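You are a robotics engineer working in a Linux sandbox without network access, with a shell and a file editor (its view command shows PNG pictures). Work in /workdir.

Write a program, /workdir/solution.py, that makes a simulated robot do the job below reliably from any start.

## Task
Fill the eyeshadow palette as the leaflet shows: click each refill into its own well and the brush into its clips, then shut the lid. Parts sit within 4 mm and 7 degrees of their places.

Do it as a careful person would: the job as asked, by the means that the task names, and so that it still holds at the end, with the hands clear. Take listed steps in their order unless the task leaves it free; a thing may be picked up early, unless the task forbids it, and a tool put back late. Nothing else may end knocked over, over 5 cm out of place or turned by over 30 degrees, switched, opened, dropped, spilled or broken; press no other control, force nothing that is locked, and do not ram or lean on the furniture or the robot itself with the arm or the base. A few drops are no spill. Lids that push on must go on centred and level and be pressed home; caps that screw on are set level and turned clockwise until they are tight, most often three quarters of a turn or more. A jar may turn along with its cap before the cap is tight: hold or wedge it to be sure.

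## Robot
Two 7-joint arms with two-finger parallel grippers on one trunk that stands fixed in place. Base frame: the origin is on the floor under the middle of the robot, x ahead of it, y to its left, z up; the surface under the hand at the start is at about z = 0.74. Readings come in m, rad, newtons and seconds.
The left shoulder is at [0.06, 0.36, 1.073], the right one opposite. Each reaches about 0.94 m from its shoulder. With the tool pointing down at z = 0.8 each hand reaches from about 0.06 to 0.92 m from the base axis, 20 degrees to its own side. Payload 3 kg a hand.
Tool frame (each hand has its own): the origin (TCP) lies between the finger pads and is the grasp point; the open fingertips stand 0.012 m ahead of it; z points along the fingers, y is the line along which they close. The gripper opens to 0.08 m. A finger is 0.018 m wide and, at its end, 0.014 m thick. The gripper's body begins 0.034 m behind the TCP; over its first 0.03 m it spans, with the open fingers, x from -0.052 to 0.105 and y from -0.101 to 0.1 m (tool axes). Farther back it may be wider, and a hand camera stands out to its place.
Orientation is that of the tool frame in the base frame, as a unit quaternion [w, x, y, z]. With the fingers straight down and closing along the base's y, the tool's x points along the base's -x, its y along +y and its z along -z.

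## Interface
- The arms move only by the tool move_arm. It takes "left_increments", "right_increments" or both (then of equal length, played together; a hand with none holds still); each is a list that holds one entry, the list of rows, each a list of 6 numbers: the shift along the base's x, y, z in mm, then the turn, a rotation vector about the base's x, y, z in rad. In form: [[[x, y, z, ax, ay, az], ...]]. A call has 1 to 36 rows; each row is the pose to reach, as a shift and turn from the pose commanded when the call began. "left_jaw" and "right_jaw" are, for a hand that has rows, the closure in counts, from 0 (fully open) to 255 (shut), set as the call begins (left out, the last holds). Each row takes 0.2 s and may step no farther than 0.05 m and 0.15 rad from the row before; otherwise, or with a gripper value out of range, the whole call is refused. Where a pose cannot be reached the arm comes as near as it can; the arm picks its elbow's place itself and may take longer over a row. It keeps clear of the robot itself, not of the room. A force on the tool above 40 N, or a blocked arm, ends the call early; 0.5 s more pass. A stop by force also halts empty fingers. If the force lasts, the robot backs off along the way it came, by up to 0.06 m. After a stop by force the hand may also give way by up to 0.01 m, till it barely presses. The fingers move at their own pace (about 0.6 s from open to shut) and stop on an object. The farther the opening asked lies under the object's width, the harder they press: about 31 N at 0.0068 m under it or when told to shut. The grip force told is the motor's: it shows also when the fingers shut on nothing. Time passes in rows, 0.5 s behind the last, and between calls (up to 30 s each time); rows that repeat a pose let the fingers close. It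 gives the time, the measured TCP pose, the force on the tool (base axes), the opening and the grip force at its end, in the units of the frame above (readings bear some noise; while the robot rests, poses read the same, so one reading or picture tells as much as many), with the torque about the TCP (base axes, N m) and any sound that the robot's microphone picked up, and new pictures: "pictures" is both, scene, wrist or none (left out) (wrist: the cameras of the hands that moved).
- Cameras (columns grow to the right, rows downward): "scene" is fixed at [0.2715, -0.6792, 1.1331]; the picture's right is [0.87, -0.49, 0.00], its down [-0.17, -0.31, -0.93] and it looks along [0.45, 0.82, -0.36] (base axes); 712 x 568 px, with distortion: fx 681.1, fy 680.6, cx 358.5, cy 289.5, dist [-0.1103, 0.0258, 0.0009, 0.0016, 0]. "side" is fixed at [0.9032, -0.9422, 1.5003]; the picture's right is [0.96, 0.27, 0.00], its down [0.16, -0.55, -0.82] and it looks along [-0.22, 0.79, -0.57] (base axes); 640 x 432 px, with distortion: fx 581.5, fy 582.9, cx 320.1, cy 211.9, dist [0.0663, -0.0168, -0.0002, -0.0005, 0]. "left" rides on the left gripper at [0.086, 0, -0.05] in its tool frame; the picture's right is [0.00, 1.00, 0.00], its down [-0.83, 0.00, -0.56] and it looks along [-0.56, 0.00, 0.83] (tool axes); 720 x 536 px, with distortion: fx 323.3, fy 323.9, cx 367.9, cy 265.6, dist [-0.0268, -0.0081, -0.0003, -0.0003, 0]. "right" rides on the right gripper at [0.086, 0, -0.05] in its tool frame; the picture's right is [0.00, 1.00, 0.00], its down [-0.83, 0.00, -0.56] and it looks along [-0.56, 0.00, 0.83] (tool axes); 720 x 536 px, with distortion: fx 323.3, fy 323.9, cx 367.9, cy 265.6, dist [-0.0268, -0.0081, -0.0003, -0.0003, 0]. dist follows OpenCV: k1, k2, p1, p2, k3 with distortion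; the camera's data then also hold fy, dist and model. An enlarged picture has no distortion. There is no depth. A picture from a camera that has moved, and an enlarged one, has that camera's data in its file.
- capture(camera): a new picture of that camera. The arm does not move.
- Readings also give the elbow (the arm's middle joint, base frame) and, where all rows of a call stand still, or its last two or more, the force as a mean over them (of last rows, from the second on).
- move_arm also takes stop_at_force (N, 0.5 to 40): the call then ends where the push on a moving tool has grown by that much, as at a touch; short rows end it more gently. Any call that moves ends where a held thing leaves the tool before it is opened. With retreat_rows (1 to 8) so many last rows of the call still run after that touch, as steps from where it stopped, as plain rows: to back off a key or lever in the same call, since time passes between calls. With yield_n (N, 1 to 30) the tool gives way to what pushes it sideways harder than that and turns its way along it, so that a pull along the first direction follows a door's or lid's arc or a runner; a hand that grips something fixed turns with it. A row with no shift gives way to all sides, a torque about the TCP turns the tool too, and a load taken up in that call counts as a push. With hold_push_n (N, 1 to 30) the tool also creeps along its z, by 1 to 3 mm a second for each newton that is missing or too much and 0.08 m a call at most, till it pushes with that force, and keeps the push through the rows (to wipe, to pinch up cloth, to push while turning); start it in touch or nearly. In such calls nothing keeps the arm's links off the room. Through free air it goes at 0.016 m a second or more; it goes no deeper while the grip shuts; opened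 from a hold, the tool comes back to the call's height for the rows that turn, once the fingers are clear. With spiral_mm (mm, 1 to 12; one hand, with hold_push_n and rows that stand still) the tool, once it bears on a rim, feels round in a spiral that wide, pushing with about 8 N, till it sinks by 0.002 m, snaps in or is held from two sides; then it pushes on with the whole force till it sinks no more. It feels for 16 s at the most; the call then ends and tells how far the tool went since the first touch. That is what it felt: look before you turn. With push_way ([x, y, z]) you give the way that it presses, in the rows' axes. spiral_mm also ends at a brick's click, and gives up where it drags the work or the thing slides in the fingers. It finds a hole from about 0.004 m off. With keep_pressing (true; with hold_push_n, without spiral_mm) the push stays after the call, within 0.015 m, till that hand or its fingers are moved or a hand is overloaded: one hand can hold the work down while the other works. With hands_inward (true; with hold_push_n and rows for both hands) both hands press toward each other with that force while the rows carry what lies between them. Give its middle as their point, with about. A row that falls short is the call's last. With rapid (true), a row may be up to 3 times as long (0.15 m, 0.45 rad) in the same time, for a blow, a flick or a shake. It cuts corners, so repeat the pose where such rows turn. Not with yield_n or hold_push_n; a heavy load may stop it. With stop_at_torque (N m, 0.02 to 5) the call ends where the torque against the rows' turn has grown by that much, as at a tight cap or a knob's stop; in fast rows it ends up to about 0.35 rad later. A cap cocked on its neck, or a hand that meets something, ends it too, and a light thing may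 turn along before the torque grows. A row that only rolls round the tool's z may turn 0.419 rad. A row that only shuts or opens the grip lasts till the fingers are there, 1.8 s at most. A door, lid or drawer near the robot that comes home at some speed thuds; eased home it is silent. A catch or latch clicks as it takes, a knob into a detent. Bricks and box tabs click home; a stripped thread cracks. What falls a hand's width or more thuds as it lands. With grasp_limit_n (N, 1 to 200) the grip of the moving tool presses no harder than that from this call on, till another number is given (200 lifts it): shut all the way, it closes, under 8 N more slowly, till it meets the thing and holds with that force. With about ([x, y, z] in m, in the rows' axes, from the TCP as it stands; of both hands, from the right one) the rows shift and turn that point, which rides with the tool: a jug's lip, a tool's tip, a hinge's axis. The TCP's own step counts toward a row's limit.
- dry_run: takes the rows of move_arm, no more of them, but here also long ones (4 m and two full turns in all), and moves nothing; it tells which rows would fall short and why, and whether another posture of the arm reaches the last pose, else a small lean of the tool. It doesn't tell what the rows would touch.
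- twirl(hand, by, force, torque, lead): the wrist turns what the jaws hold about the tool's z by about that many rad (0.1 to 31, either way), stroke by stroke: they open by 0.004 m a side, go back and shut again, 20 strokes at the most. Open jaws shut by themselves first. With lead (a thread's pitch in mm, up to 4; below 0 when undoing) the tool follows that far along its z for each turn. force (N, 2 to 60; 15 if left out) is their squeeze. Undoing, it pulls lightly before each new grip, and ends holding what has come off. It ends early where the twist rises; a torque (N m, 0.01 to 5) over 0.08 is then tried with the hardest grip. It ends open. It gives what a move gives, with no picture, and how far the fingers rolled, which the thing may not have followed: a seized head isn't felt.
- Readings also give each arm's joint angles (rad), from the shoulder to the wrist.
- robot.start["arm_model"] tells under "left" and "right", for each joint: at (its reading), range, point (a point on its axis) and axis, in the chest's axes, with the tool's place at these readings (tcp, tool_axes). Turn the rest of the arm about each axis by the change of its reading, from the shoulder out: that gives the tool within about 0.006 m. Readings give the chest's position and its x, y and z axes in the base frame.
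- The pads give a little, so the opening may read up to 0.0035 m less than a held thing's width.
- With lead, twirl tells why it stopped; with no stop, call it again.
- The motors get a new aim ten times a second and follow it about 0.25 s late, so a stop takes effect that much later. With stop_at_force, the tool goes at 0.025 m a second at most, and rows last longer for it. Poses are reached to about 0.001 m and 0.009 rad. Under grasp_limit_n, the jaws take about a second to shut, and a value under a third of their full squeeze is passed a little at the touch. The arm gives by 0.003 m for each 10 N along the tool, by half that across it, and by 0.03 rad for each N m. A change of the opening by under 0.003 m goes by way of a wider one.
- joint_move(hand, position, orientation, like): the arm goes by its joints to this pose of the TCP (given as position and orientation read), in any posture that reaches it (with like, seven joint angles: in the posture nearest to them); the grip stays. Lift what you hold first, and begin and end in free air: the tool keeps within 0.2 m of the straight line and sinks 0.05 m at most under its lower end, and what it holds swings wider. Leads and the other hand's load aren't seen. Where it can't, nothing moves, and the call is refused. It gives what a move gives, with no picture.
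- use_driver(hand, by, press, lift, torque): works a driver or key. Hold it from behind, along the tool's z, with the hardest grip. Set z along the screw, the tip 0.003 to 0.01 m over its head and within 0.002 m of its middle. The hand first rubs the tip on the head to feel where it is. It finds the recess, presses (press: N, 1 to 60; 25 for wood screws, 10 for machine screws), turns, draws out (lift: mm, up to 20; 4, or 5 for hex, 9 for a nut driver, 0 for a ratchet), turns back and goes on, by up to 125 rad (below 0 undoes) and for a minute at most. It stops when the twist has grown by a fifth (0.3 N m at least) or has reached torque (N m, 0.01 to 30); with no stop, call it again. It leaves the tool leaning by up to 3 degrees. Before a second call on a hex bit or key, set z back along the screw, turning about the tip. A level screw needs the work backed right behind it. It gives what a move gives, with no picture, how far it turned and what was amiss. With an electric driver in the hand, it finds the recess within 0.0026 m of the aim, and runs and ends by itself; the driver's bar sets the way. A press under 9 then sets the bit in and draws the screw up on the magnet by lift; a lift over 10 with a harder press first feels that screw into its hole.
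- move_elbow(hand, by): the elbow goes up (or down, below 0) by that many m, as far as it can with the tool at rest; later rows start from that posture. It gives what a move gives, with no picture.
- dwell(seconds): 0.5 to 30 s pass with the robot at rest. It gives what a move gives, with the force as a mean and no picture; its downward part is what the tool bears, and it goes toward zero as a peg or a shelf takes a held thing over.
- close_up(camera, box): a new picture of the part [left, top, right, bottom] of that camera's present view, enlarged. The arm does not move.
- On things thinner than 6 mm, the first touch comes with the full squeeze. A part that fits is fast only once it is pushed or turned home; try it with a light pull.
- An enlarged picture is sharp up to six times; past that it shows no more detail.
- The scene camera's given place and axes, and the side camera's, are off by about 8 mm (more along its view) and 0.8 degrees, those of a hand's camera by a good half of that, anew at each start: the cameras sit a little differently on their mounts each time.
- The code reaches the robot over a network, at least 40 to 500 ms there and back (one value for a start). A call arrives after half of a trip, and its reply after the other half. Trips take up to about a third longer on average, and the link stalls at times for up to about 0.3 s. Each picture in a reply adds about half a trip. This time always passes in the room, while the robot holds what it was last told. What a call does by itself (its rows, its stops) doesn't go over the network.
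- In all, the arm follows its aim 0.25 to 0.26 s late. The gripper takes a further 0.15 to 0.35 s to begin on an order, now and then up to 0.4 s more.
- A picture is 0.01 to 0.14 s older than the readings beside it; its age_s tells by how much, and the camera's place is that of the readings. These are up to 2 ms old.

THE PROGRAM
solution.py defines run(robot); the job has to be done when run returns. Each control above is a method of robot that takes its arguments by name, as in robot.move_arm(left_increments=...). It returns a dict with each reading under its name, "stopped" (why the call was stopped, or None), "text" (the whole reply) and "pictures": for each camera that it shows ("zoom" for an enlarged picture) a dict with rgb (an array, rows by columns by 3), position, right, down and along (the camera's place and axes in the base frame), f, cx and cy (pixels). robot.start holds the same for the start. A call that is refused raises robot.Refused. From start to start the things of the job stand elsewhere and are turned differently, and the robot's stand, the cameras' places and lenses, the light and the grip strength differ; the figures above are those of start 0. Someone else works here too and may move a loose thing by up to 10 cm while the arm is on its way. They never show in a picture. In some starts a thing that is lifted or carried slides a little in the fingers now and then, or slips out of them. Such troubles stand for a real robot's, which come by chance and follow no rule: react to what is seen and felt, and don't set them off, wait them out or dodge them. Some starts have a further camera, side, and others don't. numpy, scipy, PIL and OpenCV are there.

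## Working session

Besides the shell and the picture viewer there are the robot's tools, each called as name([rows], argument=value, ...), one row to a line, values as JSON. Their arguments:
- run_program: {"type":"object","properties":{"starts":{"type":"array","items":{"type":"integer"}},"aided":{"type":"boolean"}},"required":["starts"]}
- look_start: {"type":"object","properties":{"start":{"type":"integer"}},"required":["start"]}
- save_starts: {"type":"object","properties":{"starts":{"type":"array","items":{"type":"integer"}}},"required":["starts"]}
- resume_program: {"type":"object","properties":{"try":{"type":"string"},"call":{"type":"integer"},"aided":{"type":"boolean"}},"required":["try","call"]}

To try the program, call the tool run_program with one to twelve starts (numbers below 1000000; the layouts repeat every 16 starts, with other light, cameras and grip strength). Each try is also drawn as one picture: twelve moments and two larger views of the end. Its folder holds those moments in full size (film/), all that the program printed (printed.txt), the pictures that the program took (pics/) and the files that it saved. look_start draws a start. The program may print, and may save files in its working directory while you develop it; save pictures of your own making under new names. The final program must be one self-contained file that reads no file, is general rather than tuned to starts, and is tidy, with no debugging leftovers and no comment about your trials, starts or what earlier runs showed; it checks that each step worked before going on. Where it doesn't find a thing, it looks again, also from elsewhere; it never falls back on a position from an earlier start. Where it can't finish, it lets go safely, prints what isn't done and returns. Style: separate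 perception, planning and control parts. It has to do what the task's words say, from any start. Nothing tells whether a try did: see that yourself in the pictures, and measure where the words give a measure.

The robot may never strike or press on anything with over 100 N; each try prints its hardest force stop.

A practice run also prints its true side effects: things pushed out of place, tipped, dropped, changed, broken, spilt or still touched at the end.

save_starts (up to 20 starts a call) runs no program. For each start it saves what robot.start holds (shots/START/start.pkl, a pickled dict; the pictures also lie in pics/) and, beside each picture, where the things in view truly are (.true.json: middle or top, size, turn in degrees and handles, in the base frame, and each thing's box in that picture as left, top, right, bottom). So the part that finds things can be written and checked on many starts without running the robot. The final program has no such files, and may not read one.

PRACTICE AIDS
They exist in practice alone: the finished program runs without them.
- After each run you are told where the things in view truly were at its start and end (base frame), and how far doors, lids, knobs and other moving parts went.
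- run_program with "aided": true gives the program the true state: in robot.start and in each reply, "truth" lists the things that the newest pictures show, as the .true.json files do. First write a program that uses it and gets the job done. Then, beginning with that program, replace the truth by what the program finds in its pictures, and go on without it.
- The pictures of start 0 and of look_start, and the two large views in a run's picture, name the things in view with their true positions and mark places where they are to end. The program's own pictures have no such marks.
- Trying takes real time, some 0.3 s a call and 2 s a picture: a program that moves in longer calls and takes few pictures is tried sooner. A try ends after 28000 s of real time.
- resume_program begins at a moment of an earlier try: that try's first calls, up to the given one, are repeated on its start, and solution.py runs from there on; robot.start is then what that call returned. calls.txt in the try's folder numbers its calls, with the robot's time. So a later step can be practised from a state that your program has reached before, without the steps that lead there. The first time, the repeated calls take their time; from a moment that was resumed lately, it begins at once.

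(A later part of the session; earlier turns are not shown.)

```bash
cd /workdir && wc -l src/*.py dev/*.py && cat src/0_geometry.py
```

```text
  198 src/0_geometry.py
  498 src/1_perception.py
  390 src/2_planning.py
  110 src/3_control.py
  361 src/4_job.py
   48 dev/ba0.py
   12 dev/ba1.py
   80 dev/data.py
   41 dev/dbg.py
   19 dev/hg.py
   13 dev/mont.py
    8 dev/pk.py
   10 dev/summ.py
   42 dev/x1.py
   12 dev/x2.py
   31 dev/x3.py
   18 dev/x4.py
   31 dev/x5.py
    9 dev/x6.py
   41 dev/xlib.py
 1972 total
"""Fill an eyeshadow palette as its leaflet shows: six refills, the brush, then the lid.

The parts of this file: geometry and the shapes of things, perception (pictures to poses),
planning (poses to paths), control (paths to calls of the robot) and the job itself.
"""
import itertools
from collections import namedtuple

import cv2
import numpy as np
from scipy.optimize import least_squares
from scipy.spatial.transform import Rotation

# ======================================================================================
# Geometry.  A pose is a 4 x 4 matrix in the base frame; lengths are in m, angles in rad.
# ======================================================================================

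MM = 0.001
DEG = np.pi / 180
UP = np.array([0.0, 0.0, 1.0])


def frame(position=(0, 0, 0), axes=np.eye(3)):
    pose = np.eye(4)
    pose[:3, :3], pose[:3, 3] = axes, position
    return pose


def shift(x=0.0, y=0.0, z=0.0):
    return frame((x, y, z))


def turn(x=0.0, y=0.0, z=0.0):
    return frame(axes=Rotation.from_rotvec((x, y, z)).as_matrix())


def twist(six):
    """The pose made of a shift and a rotation vector."""
    return frame(six[:3], Rotation.from_rotvec(six[3:]).as_matrix())


def level(x, y, z, yaw):
    return shift(x, y, z) @ turn(z=yaw)


def inverse(pose):
    return frame(-pose[:3, :3].T @ pose[:3, 3], pose[:3, :3].T)


def apply(pose, points):
    return np.asarray(points, float) @ pose[:3, :3].T + pose[:3, 3]


def origin(pose):
    return pose[:3, 3].copy()


def yaw_of(pose):
    return np.arctan2(pose[1, 0], pose[0, 0])


def rotation_vector(axes):
    return Rotation.from_matrix(axes).as_rotvec()


def length(vectors):
    return np.linalg.norm(vectors, axis=-1)


def unit(vectors):
    return vectors / np.maximum(length(vectors), 1e-12)[..., None]


def wrapped(angle, period=2 * np.pi):
    return (angle + period / 2) % period - period / 2


def angle_between(a, b):
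    return np.arccos(np.clip(unit(a) @ unit(b), -1, 1))


Box = namedtuple("Box", "pose half")
CORNERS = np.array(list(itertools.product((-1, 1), repeat=3)), float)


def box(x, y, z, pose=np.eye(4)):
    """The box that spans these ranges (in mm) along the axes of the pose."""
    spans = np.array([x, y, z]) * MM
    return Box(pose @ frame(spans.mean(1)), np.abs(spans[:, 1] - spans[:, 0]) / 2)


def placed(pose, boxes):
    return [Box(pose @ b.pose, b.half) for b in boxes]


def grown(boxes, by):
    return [Box(b.pose, b.half + by) for b in boxes]


def blocked(eye, points, boxes):
    """Which of the points the boxes hide from the eye."""
    hidden = np.zeros(points.shape[:-1], bool)
    for b in boxes:
        start = apply(inverse(b.pose), eye)
        rays = (points - eye) @ b.pose[:3, :3] + 1e-12
        low, high = (-b.half - start) / rays, (b.half - start) / rays
        enters, leaves = np.minimum(low, high).max(-1), np.maximum(low, high).min(-1)
        hidden |= (enters < leaves) & (enters < 1) & (leaves > 0)
    return hidden


def separation(poses_a, half_a, poses_b, half_b):
    """The gap between pairs of boxes, by separating axes; below zero where they overlap."""
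    a, b = poses_a[:, :3, :3].transpose(0, 2, 1), poses_b[:, :3, :3].transpose(0, 2, 1)
    crossed = np.cross(a[:, :, None], b[:, None]).reshape(-1, 9, 3)
    axes = np.concatenate([a, b, unit(crossed + 1e-7)], 1)
    apart = np.abs(axes @ (poses_b[:, :3, 3] - poses_a[:, :3, 3])[..., None])
    extent = (np.abs(axes @ poses_a[:, :3, :3]) @ half_a[..., None]
              + np.abs(axes @ poses_b[:, :3, :3]) @ half_b[..., None])
    return (apart - extent).max((1, 2))


# ======================================================================================
# Shapes.  The case's frame lies in the middle of its top, with x toward the hinge.
# ======================================================================================

TABLE_HEIGHT = 0.74
CASE_HALF = np.array([60.0, 70.0]) * MM
CASE_HEIGHT = 14 * MM
WELL_HALF = 16.48 * MM
WELL_DEPTH = 5 * MM
WELLS = {"purple": (33, -44), "pink": (33, 0), "cream": (33, 44),      # in the leaflet's order
         "teal": (-15, -44), "brown": (-15, 0), "orange": (-15, 44)}
BRUSH = "brush"
PARTS = (*WELLS, BRUSH)
CLIP_LINE, CLIP_SPREAD, CLIP_TOP, CLIP_SEAT = -45 * MM, 26 * MM, 9 * MM, 7 * MM
HINGE = 61 * MM
LID_OPEN, LID_LENGTH, LID_THICKNESS = 125 * DEG, 121.5 * MM, 17.4 * MM
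REFILL_HALF = np.array([16.0, 16.0, 7.0]) * MM
RING_HALF = 13.75 * MM
BRUSH_RADIUS, HANDLE_HALF, FERRULE_END, BRUSH_HALF = 5.5 * MM, 31 * MM, 47 * MM, 58 * MM
BOARD_HALF, BOARD_HEIGHT = np.array([100.0, 75.0]) * MM, 9 * MM
LEAFLET_HALF_WIDTH, LEAFLET_SLOPE, LEAFLET_LEAN = 210 * MM, 297 * MM, 27 * DEG
FINGERTIP = 12 * MM


def seat_of(name):
    """Where a part ends, in the case's frame."""
    if name == BRUSH:
        return level(CLIP_LINE, 0, CLIP_SEAT, np.pi / 2)
    return shift(*np.array(WELLS[name]) * MM, REFILL_HALF[2] - WELL_DEPTH)


def part_box(name):
    half = np.array([BRUSH_HALF, BRUSH_RADIUS, BRUSH_RADIUS]) if name == BRUSH else REFILL_HALF
    return Box(np.eye(4), half)


def case_boxes(case):
    clips = [box((-54, -36), (side * 23, side * 29), (0, 9), case) for side in (-1, 1)]
    return [box((-60, 60), (-70, 70), (-14, 0), case)] + clips


def lid_frame(case, angle):
    """On the hinge; the lid reaches along -x, and z points out of its outer face."""
    return case @ shift(HINGE) @ turn(y=angle)


def lid_box(case, angle):
    return box((-LID_LENGTH / MM, 2), (-70, 70), (0, LID_THICKNESS / MM), lid_frame(case, angle))


def leaflet_face(leaflet):
    """From the middle of the leaflet's foot: z runs up its face, x into it."""
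    return leaflet @ turn(y=LEAFLET_LEAN)


def leaflet_boxes(leaflet):
    return [box((0, 5), (-210, 210), (0, 297), leaflet_face(leaflet)),
            box((0, 195), (-210, 210), (0, 4), leaflet),
            box((100, 195), (-210, 210), (0, 190), leaflet)]


def finger_boxes(opening):
    """The two fingertips and then the two shanks, in the tool's frame."""
    inner = opening / MM / 2
    tips = [box((-9, 9), (s * inner, s * (inner + 14.5)), (-7, 12)) for s in (-1, 1)]
    shanks = [box((-10.5, 10.5), (s * (inner + 5), s * (inner + 26)), (-34, -7)) for s in (-1, 1)]
    return tips + shanks


HAND_BOXES = [box((-20, 20), (-102, 102), (-60, -34)),                      # body
              box((-29, 29), (-104, 104), (-108, -60)),
              box((-53, -25), (-22, 22), (-84, -46)),                       # block
              box((-17, 17), (-15, 15), (-34, 4), shift(86 * MM, 0, -50 * MM) @ turn(y=-34 * DEG)),
              box((25, 85), (-7, 7), (-100, -66)),                          # camera and its strut
              box((-45, 45), (-90, 100), (-155, -108)),                     # last link
              box((-45, 45), (-45, 45), (-260, -155))]
```

```bash
cd /workdir && cat src/1_perception.py
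```

```text
# ======================================================================================
# Perception.  A thing is first spotted in views of the table warped as if seen from
# above; then its edges are fitted in enlarged pictures.
# ======================================================================================

# A tint is log(red / green), log(blue / green), log(green), against the white of the case.
TINTS = {"purple": (0.24, 0.59, -1.1), "pink": (0.545, 0.23, -0.65), "cream": (0.025, -0.205, -0.3),
         "teal": (-0.93, 0.0, -0.6), "brown": (0.345, -0.275, -1.3), "orange": (0.54, -0.71, -0.9),
         "mat": (0.0, -0.01, -0.75), "copper": (0.36, -0.3, -0.5)}
MAP_STEP = 2 * MM
MAP_X, MAP_Y = np.arange(0.33, 1.05, MAP_STEP), np.arange(-0.58, 0.68, MAP_STEP)

Edges = namedtuple("Edges", "points along outward response")


class Camera:
    """What has been learnt of a hand's camera: how it sits on its mount, and its colour cast."""

    def __init__(self):
        self.mount = np.eye(4)
        self.white = np.zeros(3, np.float32)


class View:
    """A picture without distortion, with its camera and the boxes of the hand in front of it."""

    def __init__(self, picture, camera, hand_boxes):
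        self.lens = np.array([[picture["f"], 0, picture["cx"]],
                              [0, picture.get("fy", picture["f"]), picture["cy"]], [0, 0, 1]])
        rgb = np.asarray(picture["rgb"])
        if picture.get("dist") is not None:
            rgb = cv2.undistort(rgb, self.lens, np.asarray(picture["dist"], float))
        logs = np.log(cv2.GaussianBlur(rgb.astype(np.float32), (0, 0), 0.7) + 3)
        self.raw = np.dstack([logs[..., 0] - logs[..., 1], logs[..., 2] - logs[..., 1], logs[..., 1]])
        axes = np.array([picture["right"], picture["down"], picture["along"]]).T
        self.told = frame(picture["position"], Rotation.from_matrix(axes).as_matrix())
        self.camera, self.hand_boxes = camera, hand_boxes

    @property
    def pose(self):
        return self.told @ self.camera.mount

    @property
    def tints(self):
        return self.raw - self.camera.white

    def pixels(self, points_in_camera):
        scaled = points_in_camera @ self.lens.T
        return scaled[..., :2] / np.maximum(scaled[..., 2:], 1e-6)

    def project(self, points):
        return self.pixels(apply(inverse(self.pose), points))

    def pixels_per_metre(self, point):
        return self.lens[0, 0] / max(apply(inverse(self.pose), point)[2], 0.02)

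    def ray(self, pixel):
        return self.pose[:3, :3] @ unit(np.linalg.solve(self.lens, [*pixel, 1.0]))

    def shows(self, points, screens=()):
        pixels = self.project(points)
        inside = ((pixels > 3) & (pixels < np.array(self.raw.shape[1::-1]) - 4)).all(-1)
        return inside & ~blocked(origin(self.pose), points, [*self.hand_boxes, *screens])

    def tints_at(self, points, screens=()):
        """The tints at a grid of points; NaN where the view does not show them."""
        values = sample(self.tints, self.project(points))
        values[~self.shows(points, screens)] = np.nan
        return values


def sample(image, pixels):
    grid = pixels.astype(np.float32).reshape(-1, pixels.shape[-2], 2)
    values = cv2.remap(image, grid, None, cv2.INTER_LINEAR, borderMode=cv2.BORDER_REPLICATE)
    return values.reshape(pixels.shape[:-1] + image.shape[2:])


def tint_distance(tints, name):
    """How many usual spreads the tints lie from a thing's own."""
    own = np.array(TINTS[name], np.float32)
    spread = (np.array([0.03, 0.05, 0.45]) + np.array([0.09, 0.13, 0]) * np.abs(own)).astype(np.float32)
    return length((tints - own) / spread)


def likeness(tints, name):
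    return np.exp(-0.5 * tint_distance(tints, name) ** 2)


def brightness(tints):
    return tints[..., 2]


def whiteness(tints):
    return 2 * tints[..., 1] - tints[..., 0] + tints[..., 2]


def warmth(tints):
    return tints[..., 0] - tints[..., 1]


def grid_on(pose, half, count=9):
    x, y = np.meshgrid(*(np.linspace(-h, h, count) for h in half[:2]))
    return apply(pose, np.dstack([x, y, 0 * x]))


# ---- spotting ------------------------------------------------------------------------

class Overview:
    """Views of the table warped onto a level plane at about the height of the things on it."""

    def __init__(self, views, table, screens=()):
        self.views, self.table, self.screens = views, table, screens
        x, y = np.meshgrid(MAP_X, MAP_Y)
        points = np.dstack([x, y, np.full_like(x, table + 0.011)])
        self.layers = np.array([view.tints_at(points, screens) for view in views])

    def map(self, feature):
        """A feature of the tints, averaged over the views that show each place."""
        layers = feature(self.layers)
        shown = np.isfinite(layers).sum(0)
        merged = np.nansum(layers, 0) / np.maximum(shown, 1)
        merged[shown == 0] = np.median(merged[shown > 0])
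        return merged.astype(np.float32)


def stencil(pattern, yaw, radius):
    """A pattern, given as a function of a thing's own x and y in mm, as a turned kernel."""
    steps = np.arange(-int(radius / MAP_STEP), int(radius / MAP_STEP) + 1) * MAP_STEP / MM
    x, y = np.meshgrid(steps, steps)
    cos, sin = np.cos(yaw), np.sin(yaw)
    return np.asarray(pattern(cos * x + sin * y, cos * y - sin * x), np.float32)


def mean_under(image, pattern, yaw, radius):
    kernel = stencil(pattern, yaw, radius)
    return cv2.filter2D(image, -1, kernel / kernel.sum(), borderType=cv2.BORDER_REPLICATE)


def within(x, y, half_x, half_y):
    return (np.abs(x) < half_x) & (np.abs(y) < half_y)


def best_spots(score_at, yaws, height, count, apart, least):
    """The poses with the highest scores, given a map of scores for each yaw."""
    best = np.full((len(MAP_Y), len(MAP_X)), -np.inf)
    best_yaw = np.zeros_like(best)
    for yaw in yaws:
        score = score_at(yaw)
        best_yaw[score > best] = yaw
        best = np.maximum(best, score)
    spots = []
    while len(spots) < count and best.max() > least:
        row, column = np.unravel_index(best.argmax(), best.shape)
        spots.append(level(MAP_X[column], MAP_Y[row], height, best_yaw[row, column]))
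        best[np.hypot(MAP_X - MAP_X[column], (MAP_Y - MAP_Y[row])[:, None]) < apart] = -np.inf
    return spots


def plate_contrast(image, yaw, half_x, half_y):
    """How much a rectangle stands out from its surroundings, mostly on its weakest side."""
    radius = np.hypot(half_x + 12, half_y + 12) * MM
    steps = []
    for sign in (-1, 1):
        for side in (lambda x, y, at: within(sign * x - half_x - at, y, 4, half_y),
                     lambda x, y, at: within(x, sign * y - half_y - at, half_x, 4)):
            inner = stencil(lambda x, y: side(x, y, -5), yaw, radius)
            outer = stencil(lambda x, y: side(x, y, 5), yaw, radius)
            steps.append(cv2.filter2D(image, -1, inner / inner.sum() - outer / outer.sum()))
    return 0.7 * np.min(steps, 0) + 0.3 * np.mean(steps, 0)


def spot_case(overview):
    """Likely poses of the case, each of which may still be half a turn off."""
    image = overview.map(whiteness)
    return best_spots(lambda yaw: plate_contrast(image, yaw, *CASE_HALF / MM),
                      np.arange(0, 180, 5) * DEG, overview.table + CASE_HEIGHT, 3, 0.06, 0.1)


def spot_refill(overview, name):
    image = overview.map(lambda tints: likeness(tints, name))
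    inner = mean_under(image, lambda x, y: np.hypot(x, y) < 13, 0, 0.04)
    around = mean_under(image, lambda x, y: np.abs(np.hypot(x, y) - 34) < 5, 0, 0.04)
    return best_spots(lambda _: inner - 1.5 * around, [0], overview.table + 0.01, 3, 0.04, 0.08)


def spot_brush(overview):
    """Likely poses of the brush: a dark bar with copper at both ends."""
    light = overview.map(brightness)
    red = overview.map(lambda tints: np.clip(tints[..., 0], 0, 0.35))

    def score_at(yaw):
        def mean(image, x0, y0, half_x):
            return mean_under(image, lambda x, y: within(x - x0, y - y0, half_x, 3), yaw, 0.05)
        flanks = np.minimum(mean(light, 0, -12, 30), mean(light, 0, 12, 30))
        ends = np.minimum(mean(red, -40, 0, 7), mean(red, 40, 0, 7))
        return np.minimum(flanks - mean(light, 0, 0, 30), 4 * (ends - mean(red, 0, 0, 26)))

    return best_spots(score_at, np.arange(0, 180, 6) * DEG, overview.table + 0.01, 3, 0.05, 0.1)


# ---- fitting edges -------------------------------------------------------------------

def step_in(feature, inside):
    """The response to an edge inside which a feature is higher (inside = 1) or lower (-1)."""
    def response(profiles, _):
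        values = np.exp(feature(profiles))
        return inside * (np.roll(values, 2, 1) - np.roll(values, -2, 1)) / values.mean(1, keepdims=True)
    return response


def line_on(own):
    """The response to a thin line of another colour on a ground of this tint."""
    def response(profiles, steps_per_mm):
        other = length((profiles - own)[..., :2])
        lines = cv2.morphologyEx(other, cv2.MORPH_TOPHAT, np.ones((1, int(1.6 * steps_per_mm) | 1), np.uint8))
        return 2 * cv2.GaussianBlur(lines, (31, 1), 0.25 * steps_per_mm)
    return response


def rectangle_edges(pose, half, response, count=9, share=0.8):
    outward = np.repeat([[1, 0, 0], [0, 1, 0], [-1, 0, 0], [0, -1, 0]], count, 0)
    along = np.cross(UP, outward)
    offsets = np.tile(np.linspace(-share, share, count), 4)[:, None]
    points = (outward + along * offsets) * np.array([half[0], half[1], 0])
    return Edges(apply(pose, points), along @ pose[:3, :3].T, outward @ pose[:3, :3].T, response)


def shown_edges(edges, view, pose, screens=()):
    keep = view.shows(apply(pose, edges.points), screens)
    return Edges(edges.points[keep], edges.along[keep], edges.outward[keep], edges.response)


def find_marks(view, tints, in_camera, edges, reach):
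    """Looks across each edge for its place in the picture: the model's points, the pixels found,
    the direction across the edge in m per pixel, and whether there was a clear edge."""
    points = apply(in_camera, edges.points)
    pixels = view.pixels(points)
    along = unit(view.pixels(apply(in_camera, edges.points + edges.along * 1e-4)) - pixels)
    across = along[:, ::-1] * [1, -1]
    outward = view.pixels(apply(in_camera, edges.points + edges.outward * 1e-4)) - pixels
    across *= np.where((across * outward).sum(1) < 0, -1, 1)[:, None]
    scale = view.lens[0, 0] / np.maximum(points[:, 2], 0.02)
    step = max(0.1 * MM, 0.6 / scale.mean())
    margin = int(1.5 * MM / step) + 4
    offsets = np.arange(-int(reach / step) - margin, int(reach / step) + margin + 1) * step
    line = pixels[:, None] + (across * scale[:, None])[:, None] * offsets[:, None]
    profiles = np.mean([sample(tints, line + (along * scale[:, None] * side * 3 * step)[:, None])
                        for side in range(-2, 3)], 0)
    response = edges.response(profiles, MM / step)[:, margin - 1:1 - margin]
    offsets = offsets[margin - 1:1 - margin]
    best = (response * (1 - 0.4 * (offsets / reach) ** 2))[:, 1:-1].argmax(1) + 1
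    before, peak, after = (response[np.arange(len(best)), best + k] for k in (-1, 0, 1))
    fine = np.clip(0.5 * (before - after) / np.minimum(before - 2 * peak + after, -1e-9), -1, 1)
    found = pixels + across * (scale * (offsets[best] + fine * step))[:, None]
    return edges.points, found, across / scale[:, None], peak > 0.035


def fit_edges(views, in_camera, edges_in, spread, reaches, tolerance=0.3 * MM):
    """Finds the numbers x, each about 0 within its spread, for which a thing at in_camera(x, view)
    has the edges_in(x, view) where the views show them.  Also gives the share that agrees."""
    x, spread, agreeing = np.zeros(len(spread)), np.array(spread, float), 0.0
    tints = [view.tints for view in views]

    def misses(numbers):
        return np.concatenate([((view.pixels(apply(in_camera(numbers, view), points)) - found) * across).sum(1)
                               for view, (points, found, across, _) in marks])

    for reach in reaches:
        marks = [(view, find_marks(view, image, in_camera(x, view), edges, reach))
                 for view, image in zip(views, tints) for edges in edges_in(x, view) if len(edges.points)]
        if not marks:
            return x, 0.0
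        clear = np.concatenate([mark[3] for _, mark in marks])
        for softness in (reach, reach / 3, reach / 6):
            miss = misses(x)
            slope = np.array([misses(x + nudge) - miss for nudge in np.eye(len(x)) * 1e-6]).T / 1e-6
            weights = clear / (1 + (miss / softness) ** 2) ** 2 / max(tolerance, reach / 4) ** 2
            x = x - np.linalg.solve((slope.T * weights) @ slope + np.diag(spread ** -2),
                                    (slope.T * weights) @ miss + x / spread ** 2)
        agreeing = (clear & (np.abs(misses(x)) < tolerance)).sum() / max(len(clear), 12)
    return x, agreeing


def fit_pose(views, guess, edges_at, spread, reaches, tolerance=0.3 * MM):
    """fit_edges for a pose near a guess; the spread is in mm and degrees, in the thing's own axes."""
    x, agreeing = fit_edges(views, lambda x, view: inverse(view.pose) @ guess @ twist(x),
                            lambda x, view: edges_at(view, guess @ twist(x)),
                            np.array(spread) * np.repeat([MM, DEG], 3), np.array(reaches) * MM, tolerance)
    return guess @ twist(x), agreeing


# ---- the case ------------------------------------------------------------------------

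def case_edges(view, case, filled, screens=()):
    """The rims of the empty wells and the outline of the case's top, as far as they show."""
    screens = [*screens, *grown(case_boxes(case)[1:], MM)]
    screens += [Box(case @ seat_of(name), part_box(name).half + 2 * MM) for name in filled]
    rims = [rectangle_edges(shift(*seat_of(name)[:2, 3]), [WELL_HALF] * 2, step_in(brightness, -1), 7)
            for name in WELLS if name not in filled]
    outline = rectangle_edges(np.eye(4), CASE_HALF, step_in(whiteness, 1), 12)
    return [shown_edges(edges, view, case, screens) for edges in (*rims, outline)]


def fit_case(views, guess, filled, screens=(), rough=False):
    """The pose of the case near a guess, and the share of its edges that agree."""
    def edges_at(view, pose):
        return case_edges(view, pose, filled, screens)

    if rough:
        return fit_pose(views, guess, edges_at, [10, 10, 5, 0.01, 0.01, 6], [14, 9, 5, 3, 1.5], 0.6 * MM)
    return fit_pose(views, guess, edges_at, [3, 3, 1, 0.1, 0.1, 2], [4, 2, 1, 0.7])


def orient_case(view, spot, filled):
    """The best fit of the case over its quarter turns about a spot."""
    return max((fit_case([view], spot @ turn(z=k * np.pi / 2), filled, rough=True) for k in range(4)),
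               key=lambda fit: fit[1])


def calibrate(views, guess):
    """Fits the case and a camera's mount to its views of the empty case from several sides, and
    takes the camera's white from them.  Gives the case's pose and the share of edges that agree."""
    camera = views[0].camera

    def in_camera(x, view):
        return inverse(view.pose @ twist(x[4:])) @ guess @ level(*x[:4])

    x, agreeing = fit_edges(views, in_camera,
                            lambda x, view: case_edges(view, view.pose @ in_camera(x, view), ())[:-1],
                            [0.01, 0.01, 0.004, 0.05] + [0.008] * 3 + [0.015] * 3,
                            np.array([14, 9, 5, 3, 1.5, 1, 0.7]) * MM)
    case = guess @ level(*x[:4])
    if agreeing > 0.6:
        camera.mount = camera.mount @ twist(x[4:])
        bar = grid_on(case @ shift(9 * MM), (4 * MM, 60 * MM))
        tints = np.array([view.tints_at(bar) for view in views]).reshape(-1, 3)
        camera.white = camera.white + np.nanmedian(tints, 0)
    return case, agreeing


# ---- the refills ---------------------------------------------------------------------

def ring_edges(own):
    return rectangle_edges(shift(z=REFILL_HALF[2]), [RING_HALF] * 2, line_on(own), 9, 0.85)


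def patch_near(view, name, point):
    """The outline of the patch of a refill's colour that lies nearest to a point, or None."""
    scale = view.pixels_per_metre(point)
    mask = (cv2.blur(tint_distance(view.tints, name), (5, 5)) < 2.2).astype(np.uint8)
    size = int(2.5 * MM * scale) | 1
    mask = cv2.morphologyEx(mask, cv2.MORPH_CLOSE, np.ones((size, size), np.uint8))
    mask = cv2.morphologyEx(mask, cv2.MORPH_OPEN, np.ones((2 * size + 1,) * 2, np.uint8))
    outlines = [outline[:, 0] for outline in cv2.findContours(mask, cv2.RETR_EXTERNAL, cv2.CHAIN_APPROX_NONE)[0]
                if cv2.contourArea(outline) > (14 * MM * scale) ** 2]
    return min(outlines, key=lambda outline: length(outline.mean(0) - view.project(point)), default=None)


def ring_guesses(view, own, middle, upright):
    """Rough poses of a refill whose colour patch has its middle at a point, best first."""
    scale = view.pixels_per_metre(middle)
    other = length((view.tints - own)[..., :2])
    lines = cv2.morphologyEx(other, cv2.MORPH_TOPHAT, np.ones((int(1.8 * MM * scale) | 1,) * 2, np.uint8))
    lines = cv2.GaussianBlur(np.clip(lines - 0.03, 0, 0.12), (0, 0), 0.7 * MM * scale)
    ring = ring_edges(own).points
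    nudges = np.array(list(itertools.product(np.arange(-7, 7.1), repeat=2))) * MM * scale
    leans = [(0, 0)] + [(lean * np.cos(way), lean * np.sin(way))
                        for lean, ways in ((11 * DEG, 6), (22 * DEG, 12)) for way in np.arange(ways) * 2 * np.pi / ways]
    scored = []
    for lean, yaw in itertools.product(leans, np.arange(0, 90, 5) * DEG):
        pose = frame(middle, upright) @ turn(*lean) @ turn(z=yaw)
        sides = sample(lines, view.project(apply(pose, ring)) + nudges[:, None]).reshape(-1, 4, 9).mean(2)
        scores = sides.mean(1) + sides.min(1)
        aside = view.pose[:3, :2] @ nudges[scores.argmax()] / scale
        scored.append((scores.max(), shift(*aside) @ pose))
    return [pose for _, pose in sorted(scored, key=lambda entry: -entry[0])]


def fit_refill(view, name, near):
    """The pose of a refill that lies about as high and as level as the pose `near`; None if it isn't seen."""
    outline = patch_near(view, name, origin(near))
    if outline is None:
        return None
    inside = cv2.fillPoly(np.zeros(view.raw.shape[:2], np.uint8), [outline], 1)
    own = np.median(view.tints[inside > 0], 0)
    ray = view.ray((outline.min(0) + outline.max(0)) / 2)
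    middle = origin(view.pose) + ray * ((origin(near) - origin(view.pose)) @ near[:3, 2]) / (ray @ near[:3, 2])
    for guess in ring_guesses(view, own, middle, near[:3, :3])[:12:2]:
        pose, agreeing = fit_pose([view], guess, lambda *_: [ring_edges(own)],
                                  [8, 8, 8, 15, 15, 10], [2, 1.2, 0.8, 0.5], 0.2 * MM)
        if agreeing > 0.8:
            return pose
    return None


# ---- the brush -----------------------------------------------------------------------

def unlike_handle(tints):
    """Low on the black handle; a shadow on wood is as dark, but warmer."""
    return brightness(tints) + 2 * np.clip(warmth(tints), 0, 0.5)


def brush_edges(view, brush):
    """The rims of the two ferrules, and the handle's sides unless they face its own shadow."""
    eye = apply(inverse(brush), origin(view.pose))
    axis, facing = np.array([1.0, 0, 0]), unit(eye * [0, 1, 1])
    sideways = np.cross(axis, facing)
    places = np.linspace(-0.85, 0.85, 12)[:, None] * HANDLE_HALF * axis
    sides = [Edges(places + outward * (BRUSH_RADIUS - 0.2 * MM), np.tile(axis, (12, 1)), np.tile(outward, (12, 1)),
                   step_in(unlike_handle, -1))
             for outward in (sideways, -sideways) if brush[2, :3] @ outward > -0.25]
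    angles = np.tile(np.linspace(-0.7, 0.7, 6), 2)[:, None]
    radial = np.cos(angles) * facing + np.sin(angles) * sideways
    ends = np.repeat([axis, -axis], 6, 0)
    rims = Edges(ends * HANDLE_HALF + radial * BRUSH_RADIUS, np.cross(axis, radial), ends,
                 step_in(lambda tints: 2 * tints[..., 0] + 0.3 * tints[..., 2], -1))
    return [shown_edges(edges, view, brush) for edges in (*sides, rims)]


def brush_guess(view, near):
    """The pose near another at which a view best shows a black bar between copper ends."""
    handle, ferrule = np.linspace(-29, 29, 9), np.linspace(33, 43, 9)
    rows = [(handle, -3), (handle, 3), (handle, -8), (handle, 8), (ferrule, 0), (-ferrule, 0)]
    points = np.array([[(x, y, 0) for x in places] for places, y in rows]).reshape(-1, 3) * MM
    nudges = np.array(list(itertools.product(np.arange(-24, 25, 2), np.arange(-18, 19, 1.5), [0]))) * MM
    image = cv2.GaussianBlur(np.dstack([unlike_handle(view.tints), view.tints[..., 0]]), (0, 0),
                             0.7 * MM * view.pixels_per_metre(origin(near)))
    scored = []
    for yaw, slope in itertools.product(np.arange(-16, 17, 2) * DEG, np.array([-9, 0, 9]) * DEG):
        pose = near @ turn(z=yaw) @ turn(y=slope)
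        seen = sample(image, view.project(apply(pose, points + nudges[:, None]))).reshape(-1, 6, 9, 2).mean(2)
        scores = (seen[:, 2:4, 0].min(1) - seen[:, :2, 0].max(1) - abs(slope)
                  + 5 * (seen[:, 4:, 1].min(1) - seen[:, :2, 1].mean(1)))
        scored.append((scores.max(), pose @ shift(*nudges[scores.argmax()])))
    return max(scored, key=lambda entry: entry[0])[1]


def fit_brush(views, guess, spread, reaches):
    """The pose of the brush near a guess; None if it isn't seen there."""
    pose, agreeing = fit_pose(views, guess, brush_edges, spread, reaches, 0.6 * MM)
    probes = np.outer([-40, -36, 36, 40, -25, -15, 15, 25], [MM, 0, 0]).reshape(2, 4, 3)
    red = np.ma.masked_invalid(np.hstack([view.tints_at(apply(pose, probes))[..., 0] for view in views]))
    ferrules, handle = np.ma.median(red, 1).filled(0)
    return pose if agreeing > 0.7 and ferrules > handle + 0.12 else None


# ---- the boards and the leaflet ------------------------------------------------------

MAT_HALF = BOARD_HALF - 8 * MM


def find_leaflet(overview):
    """The pose of the middle of the leaflet's foot, with x pointing behind it; None if none is seen."""
    image = overview.map(whiteness)

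    def score_at(yaw):
        def mean(x0, y0, half_x, half_y):
            return mean_under(image, lambda x, y: within(x - x0, y - y0, half_x, half_y), yaw, 0.25)
        front = [mean(9, y, 6, 50) - mean(-9, y, 6, 50) for y in (-150, -50, 50, 150)]
        ends = [mean(15, side * 195, 12, 10) - mean(15, side * 230, 12, 10) for side in (-1, 1)]
        return np.mean(front, 0) + np.min(front, 0) + np.min(ends, 0)

    def edges_at(view, pose):
        face = leaflet_face(np.eye(4)) @ shift(z=LEAFLET_SLOPE / 2) @ turn(y=-np.pi / 2)
        edges = rectangle_edges(face, (LEAFLET_SLOPE / 2, LEAFLET_HALF_WIDTH), step_in(whiteness, 1), 24, 0.95)
        low = edges.points[:, 2] < 0.13
        return [shown_edges(Edges(*(values[low] for values in edges[:3]), edges.response), view, pose)]

    for spot in best_spots(score_at, np.arange(-21, 22, 3) * DEG, overview.table, 1, 0.1, 0.3):
        return fit_pose(overview.views, spot, edges_at, [12, 8, 0.01, 0.01, 0.01, 3], [18, 12, 8, 5, 3], 2 * MM)[0]
    return None


def find_boards(overview):
    """The boxes of the grey boards, and of the cradles that stand on one of them."""
    image = overview.map(lambda tints: likeness(tints, "mat"))

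    def score_at(yaw):
        inside = mean_under(image, lambda x, y: within(x, y, *MAT_HALF / MM), yaw, 0.135)
        around = mean_under(image, lambda x, y: within(x, y, *MAT_HALF / MM + 10) & ~within(x, y, *MAT_HALF / MM), yaw, 0.135)
        return inside - around

    def edges_at(view, pose):
        return [shown_edges(rectangle_edges(np.eye(4), MAT_HALF, step_in(warmth, -1), 14), view, pose, overview.screens)]

    boxes = []
    for spot in best_spots(score_at, np.arange(0, 180, 4) * DEG, overview.table + BOARD_HEIGHT, 2, 0.14, 0.45):
        board = fit_pose(overview.views, spot, edges_at, [5, 5, 0.01, 0.01, 0.01, 3], [8, 5, 3], 2 * MM)[0]
        boxes.append(box((-100, 100), (-75, 75), (-9, 0), board))
        for side in (-1, 1):
            cradles = [box((x - 4, x + 4), (side * 27, side * 50), (0, 11), board) for x in (-28, 28)]
            places = [(apply(cradle.pose, np.outer(np.arange(-6, 7, 3) * MM, [0, 1, 0]))[:, :2]
                       - [MAP_X[0], MAP_Y[0]]) / MAP_STEP for cradle in cradles]
            if sample(image, np.array(places)).mean(1).max() < 0.45:
                boxes += cradles
    return boxes
```

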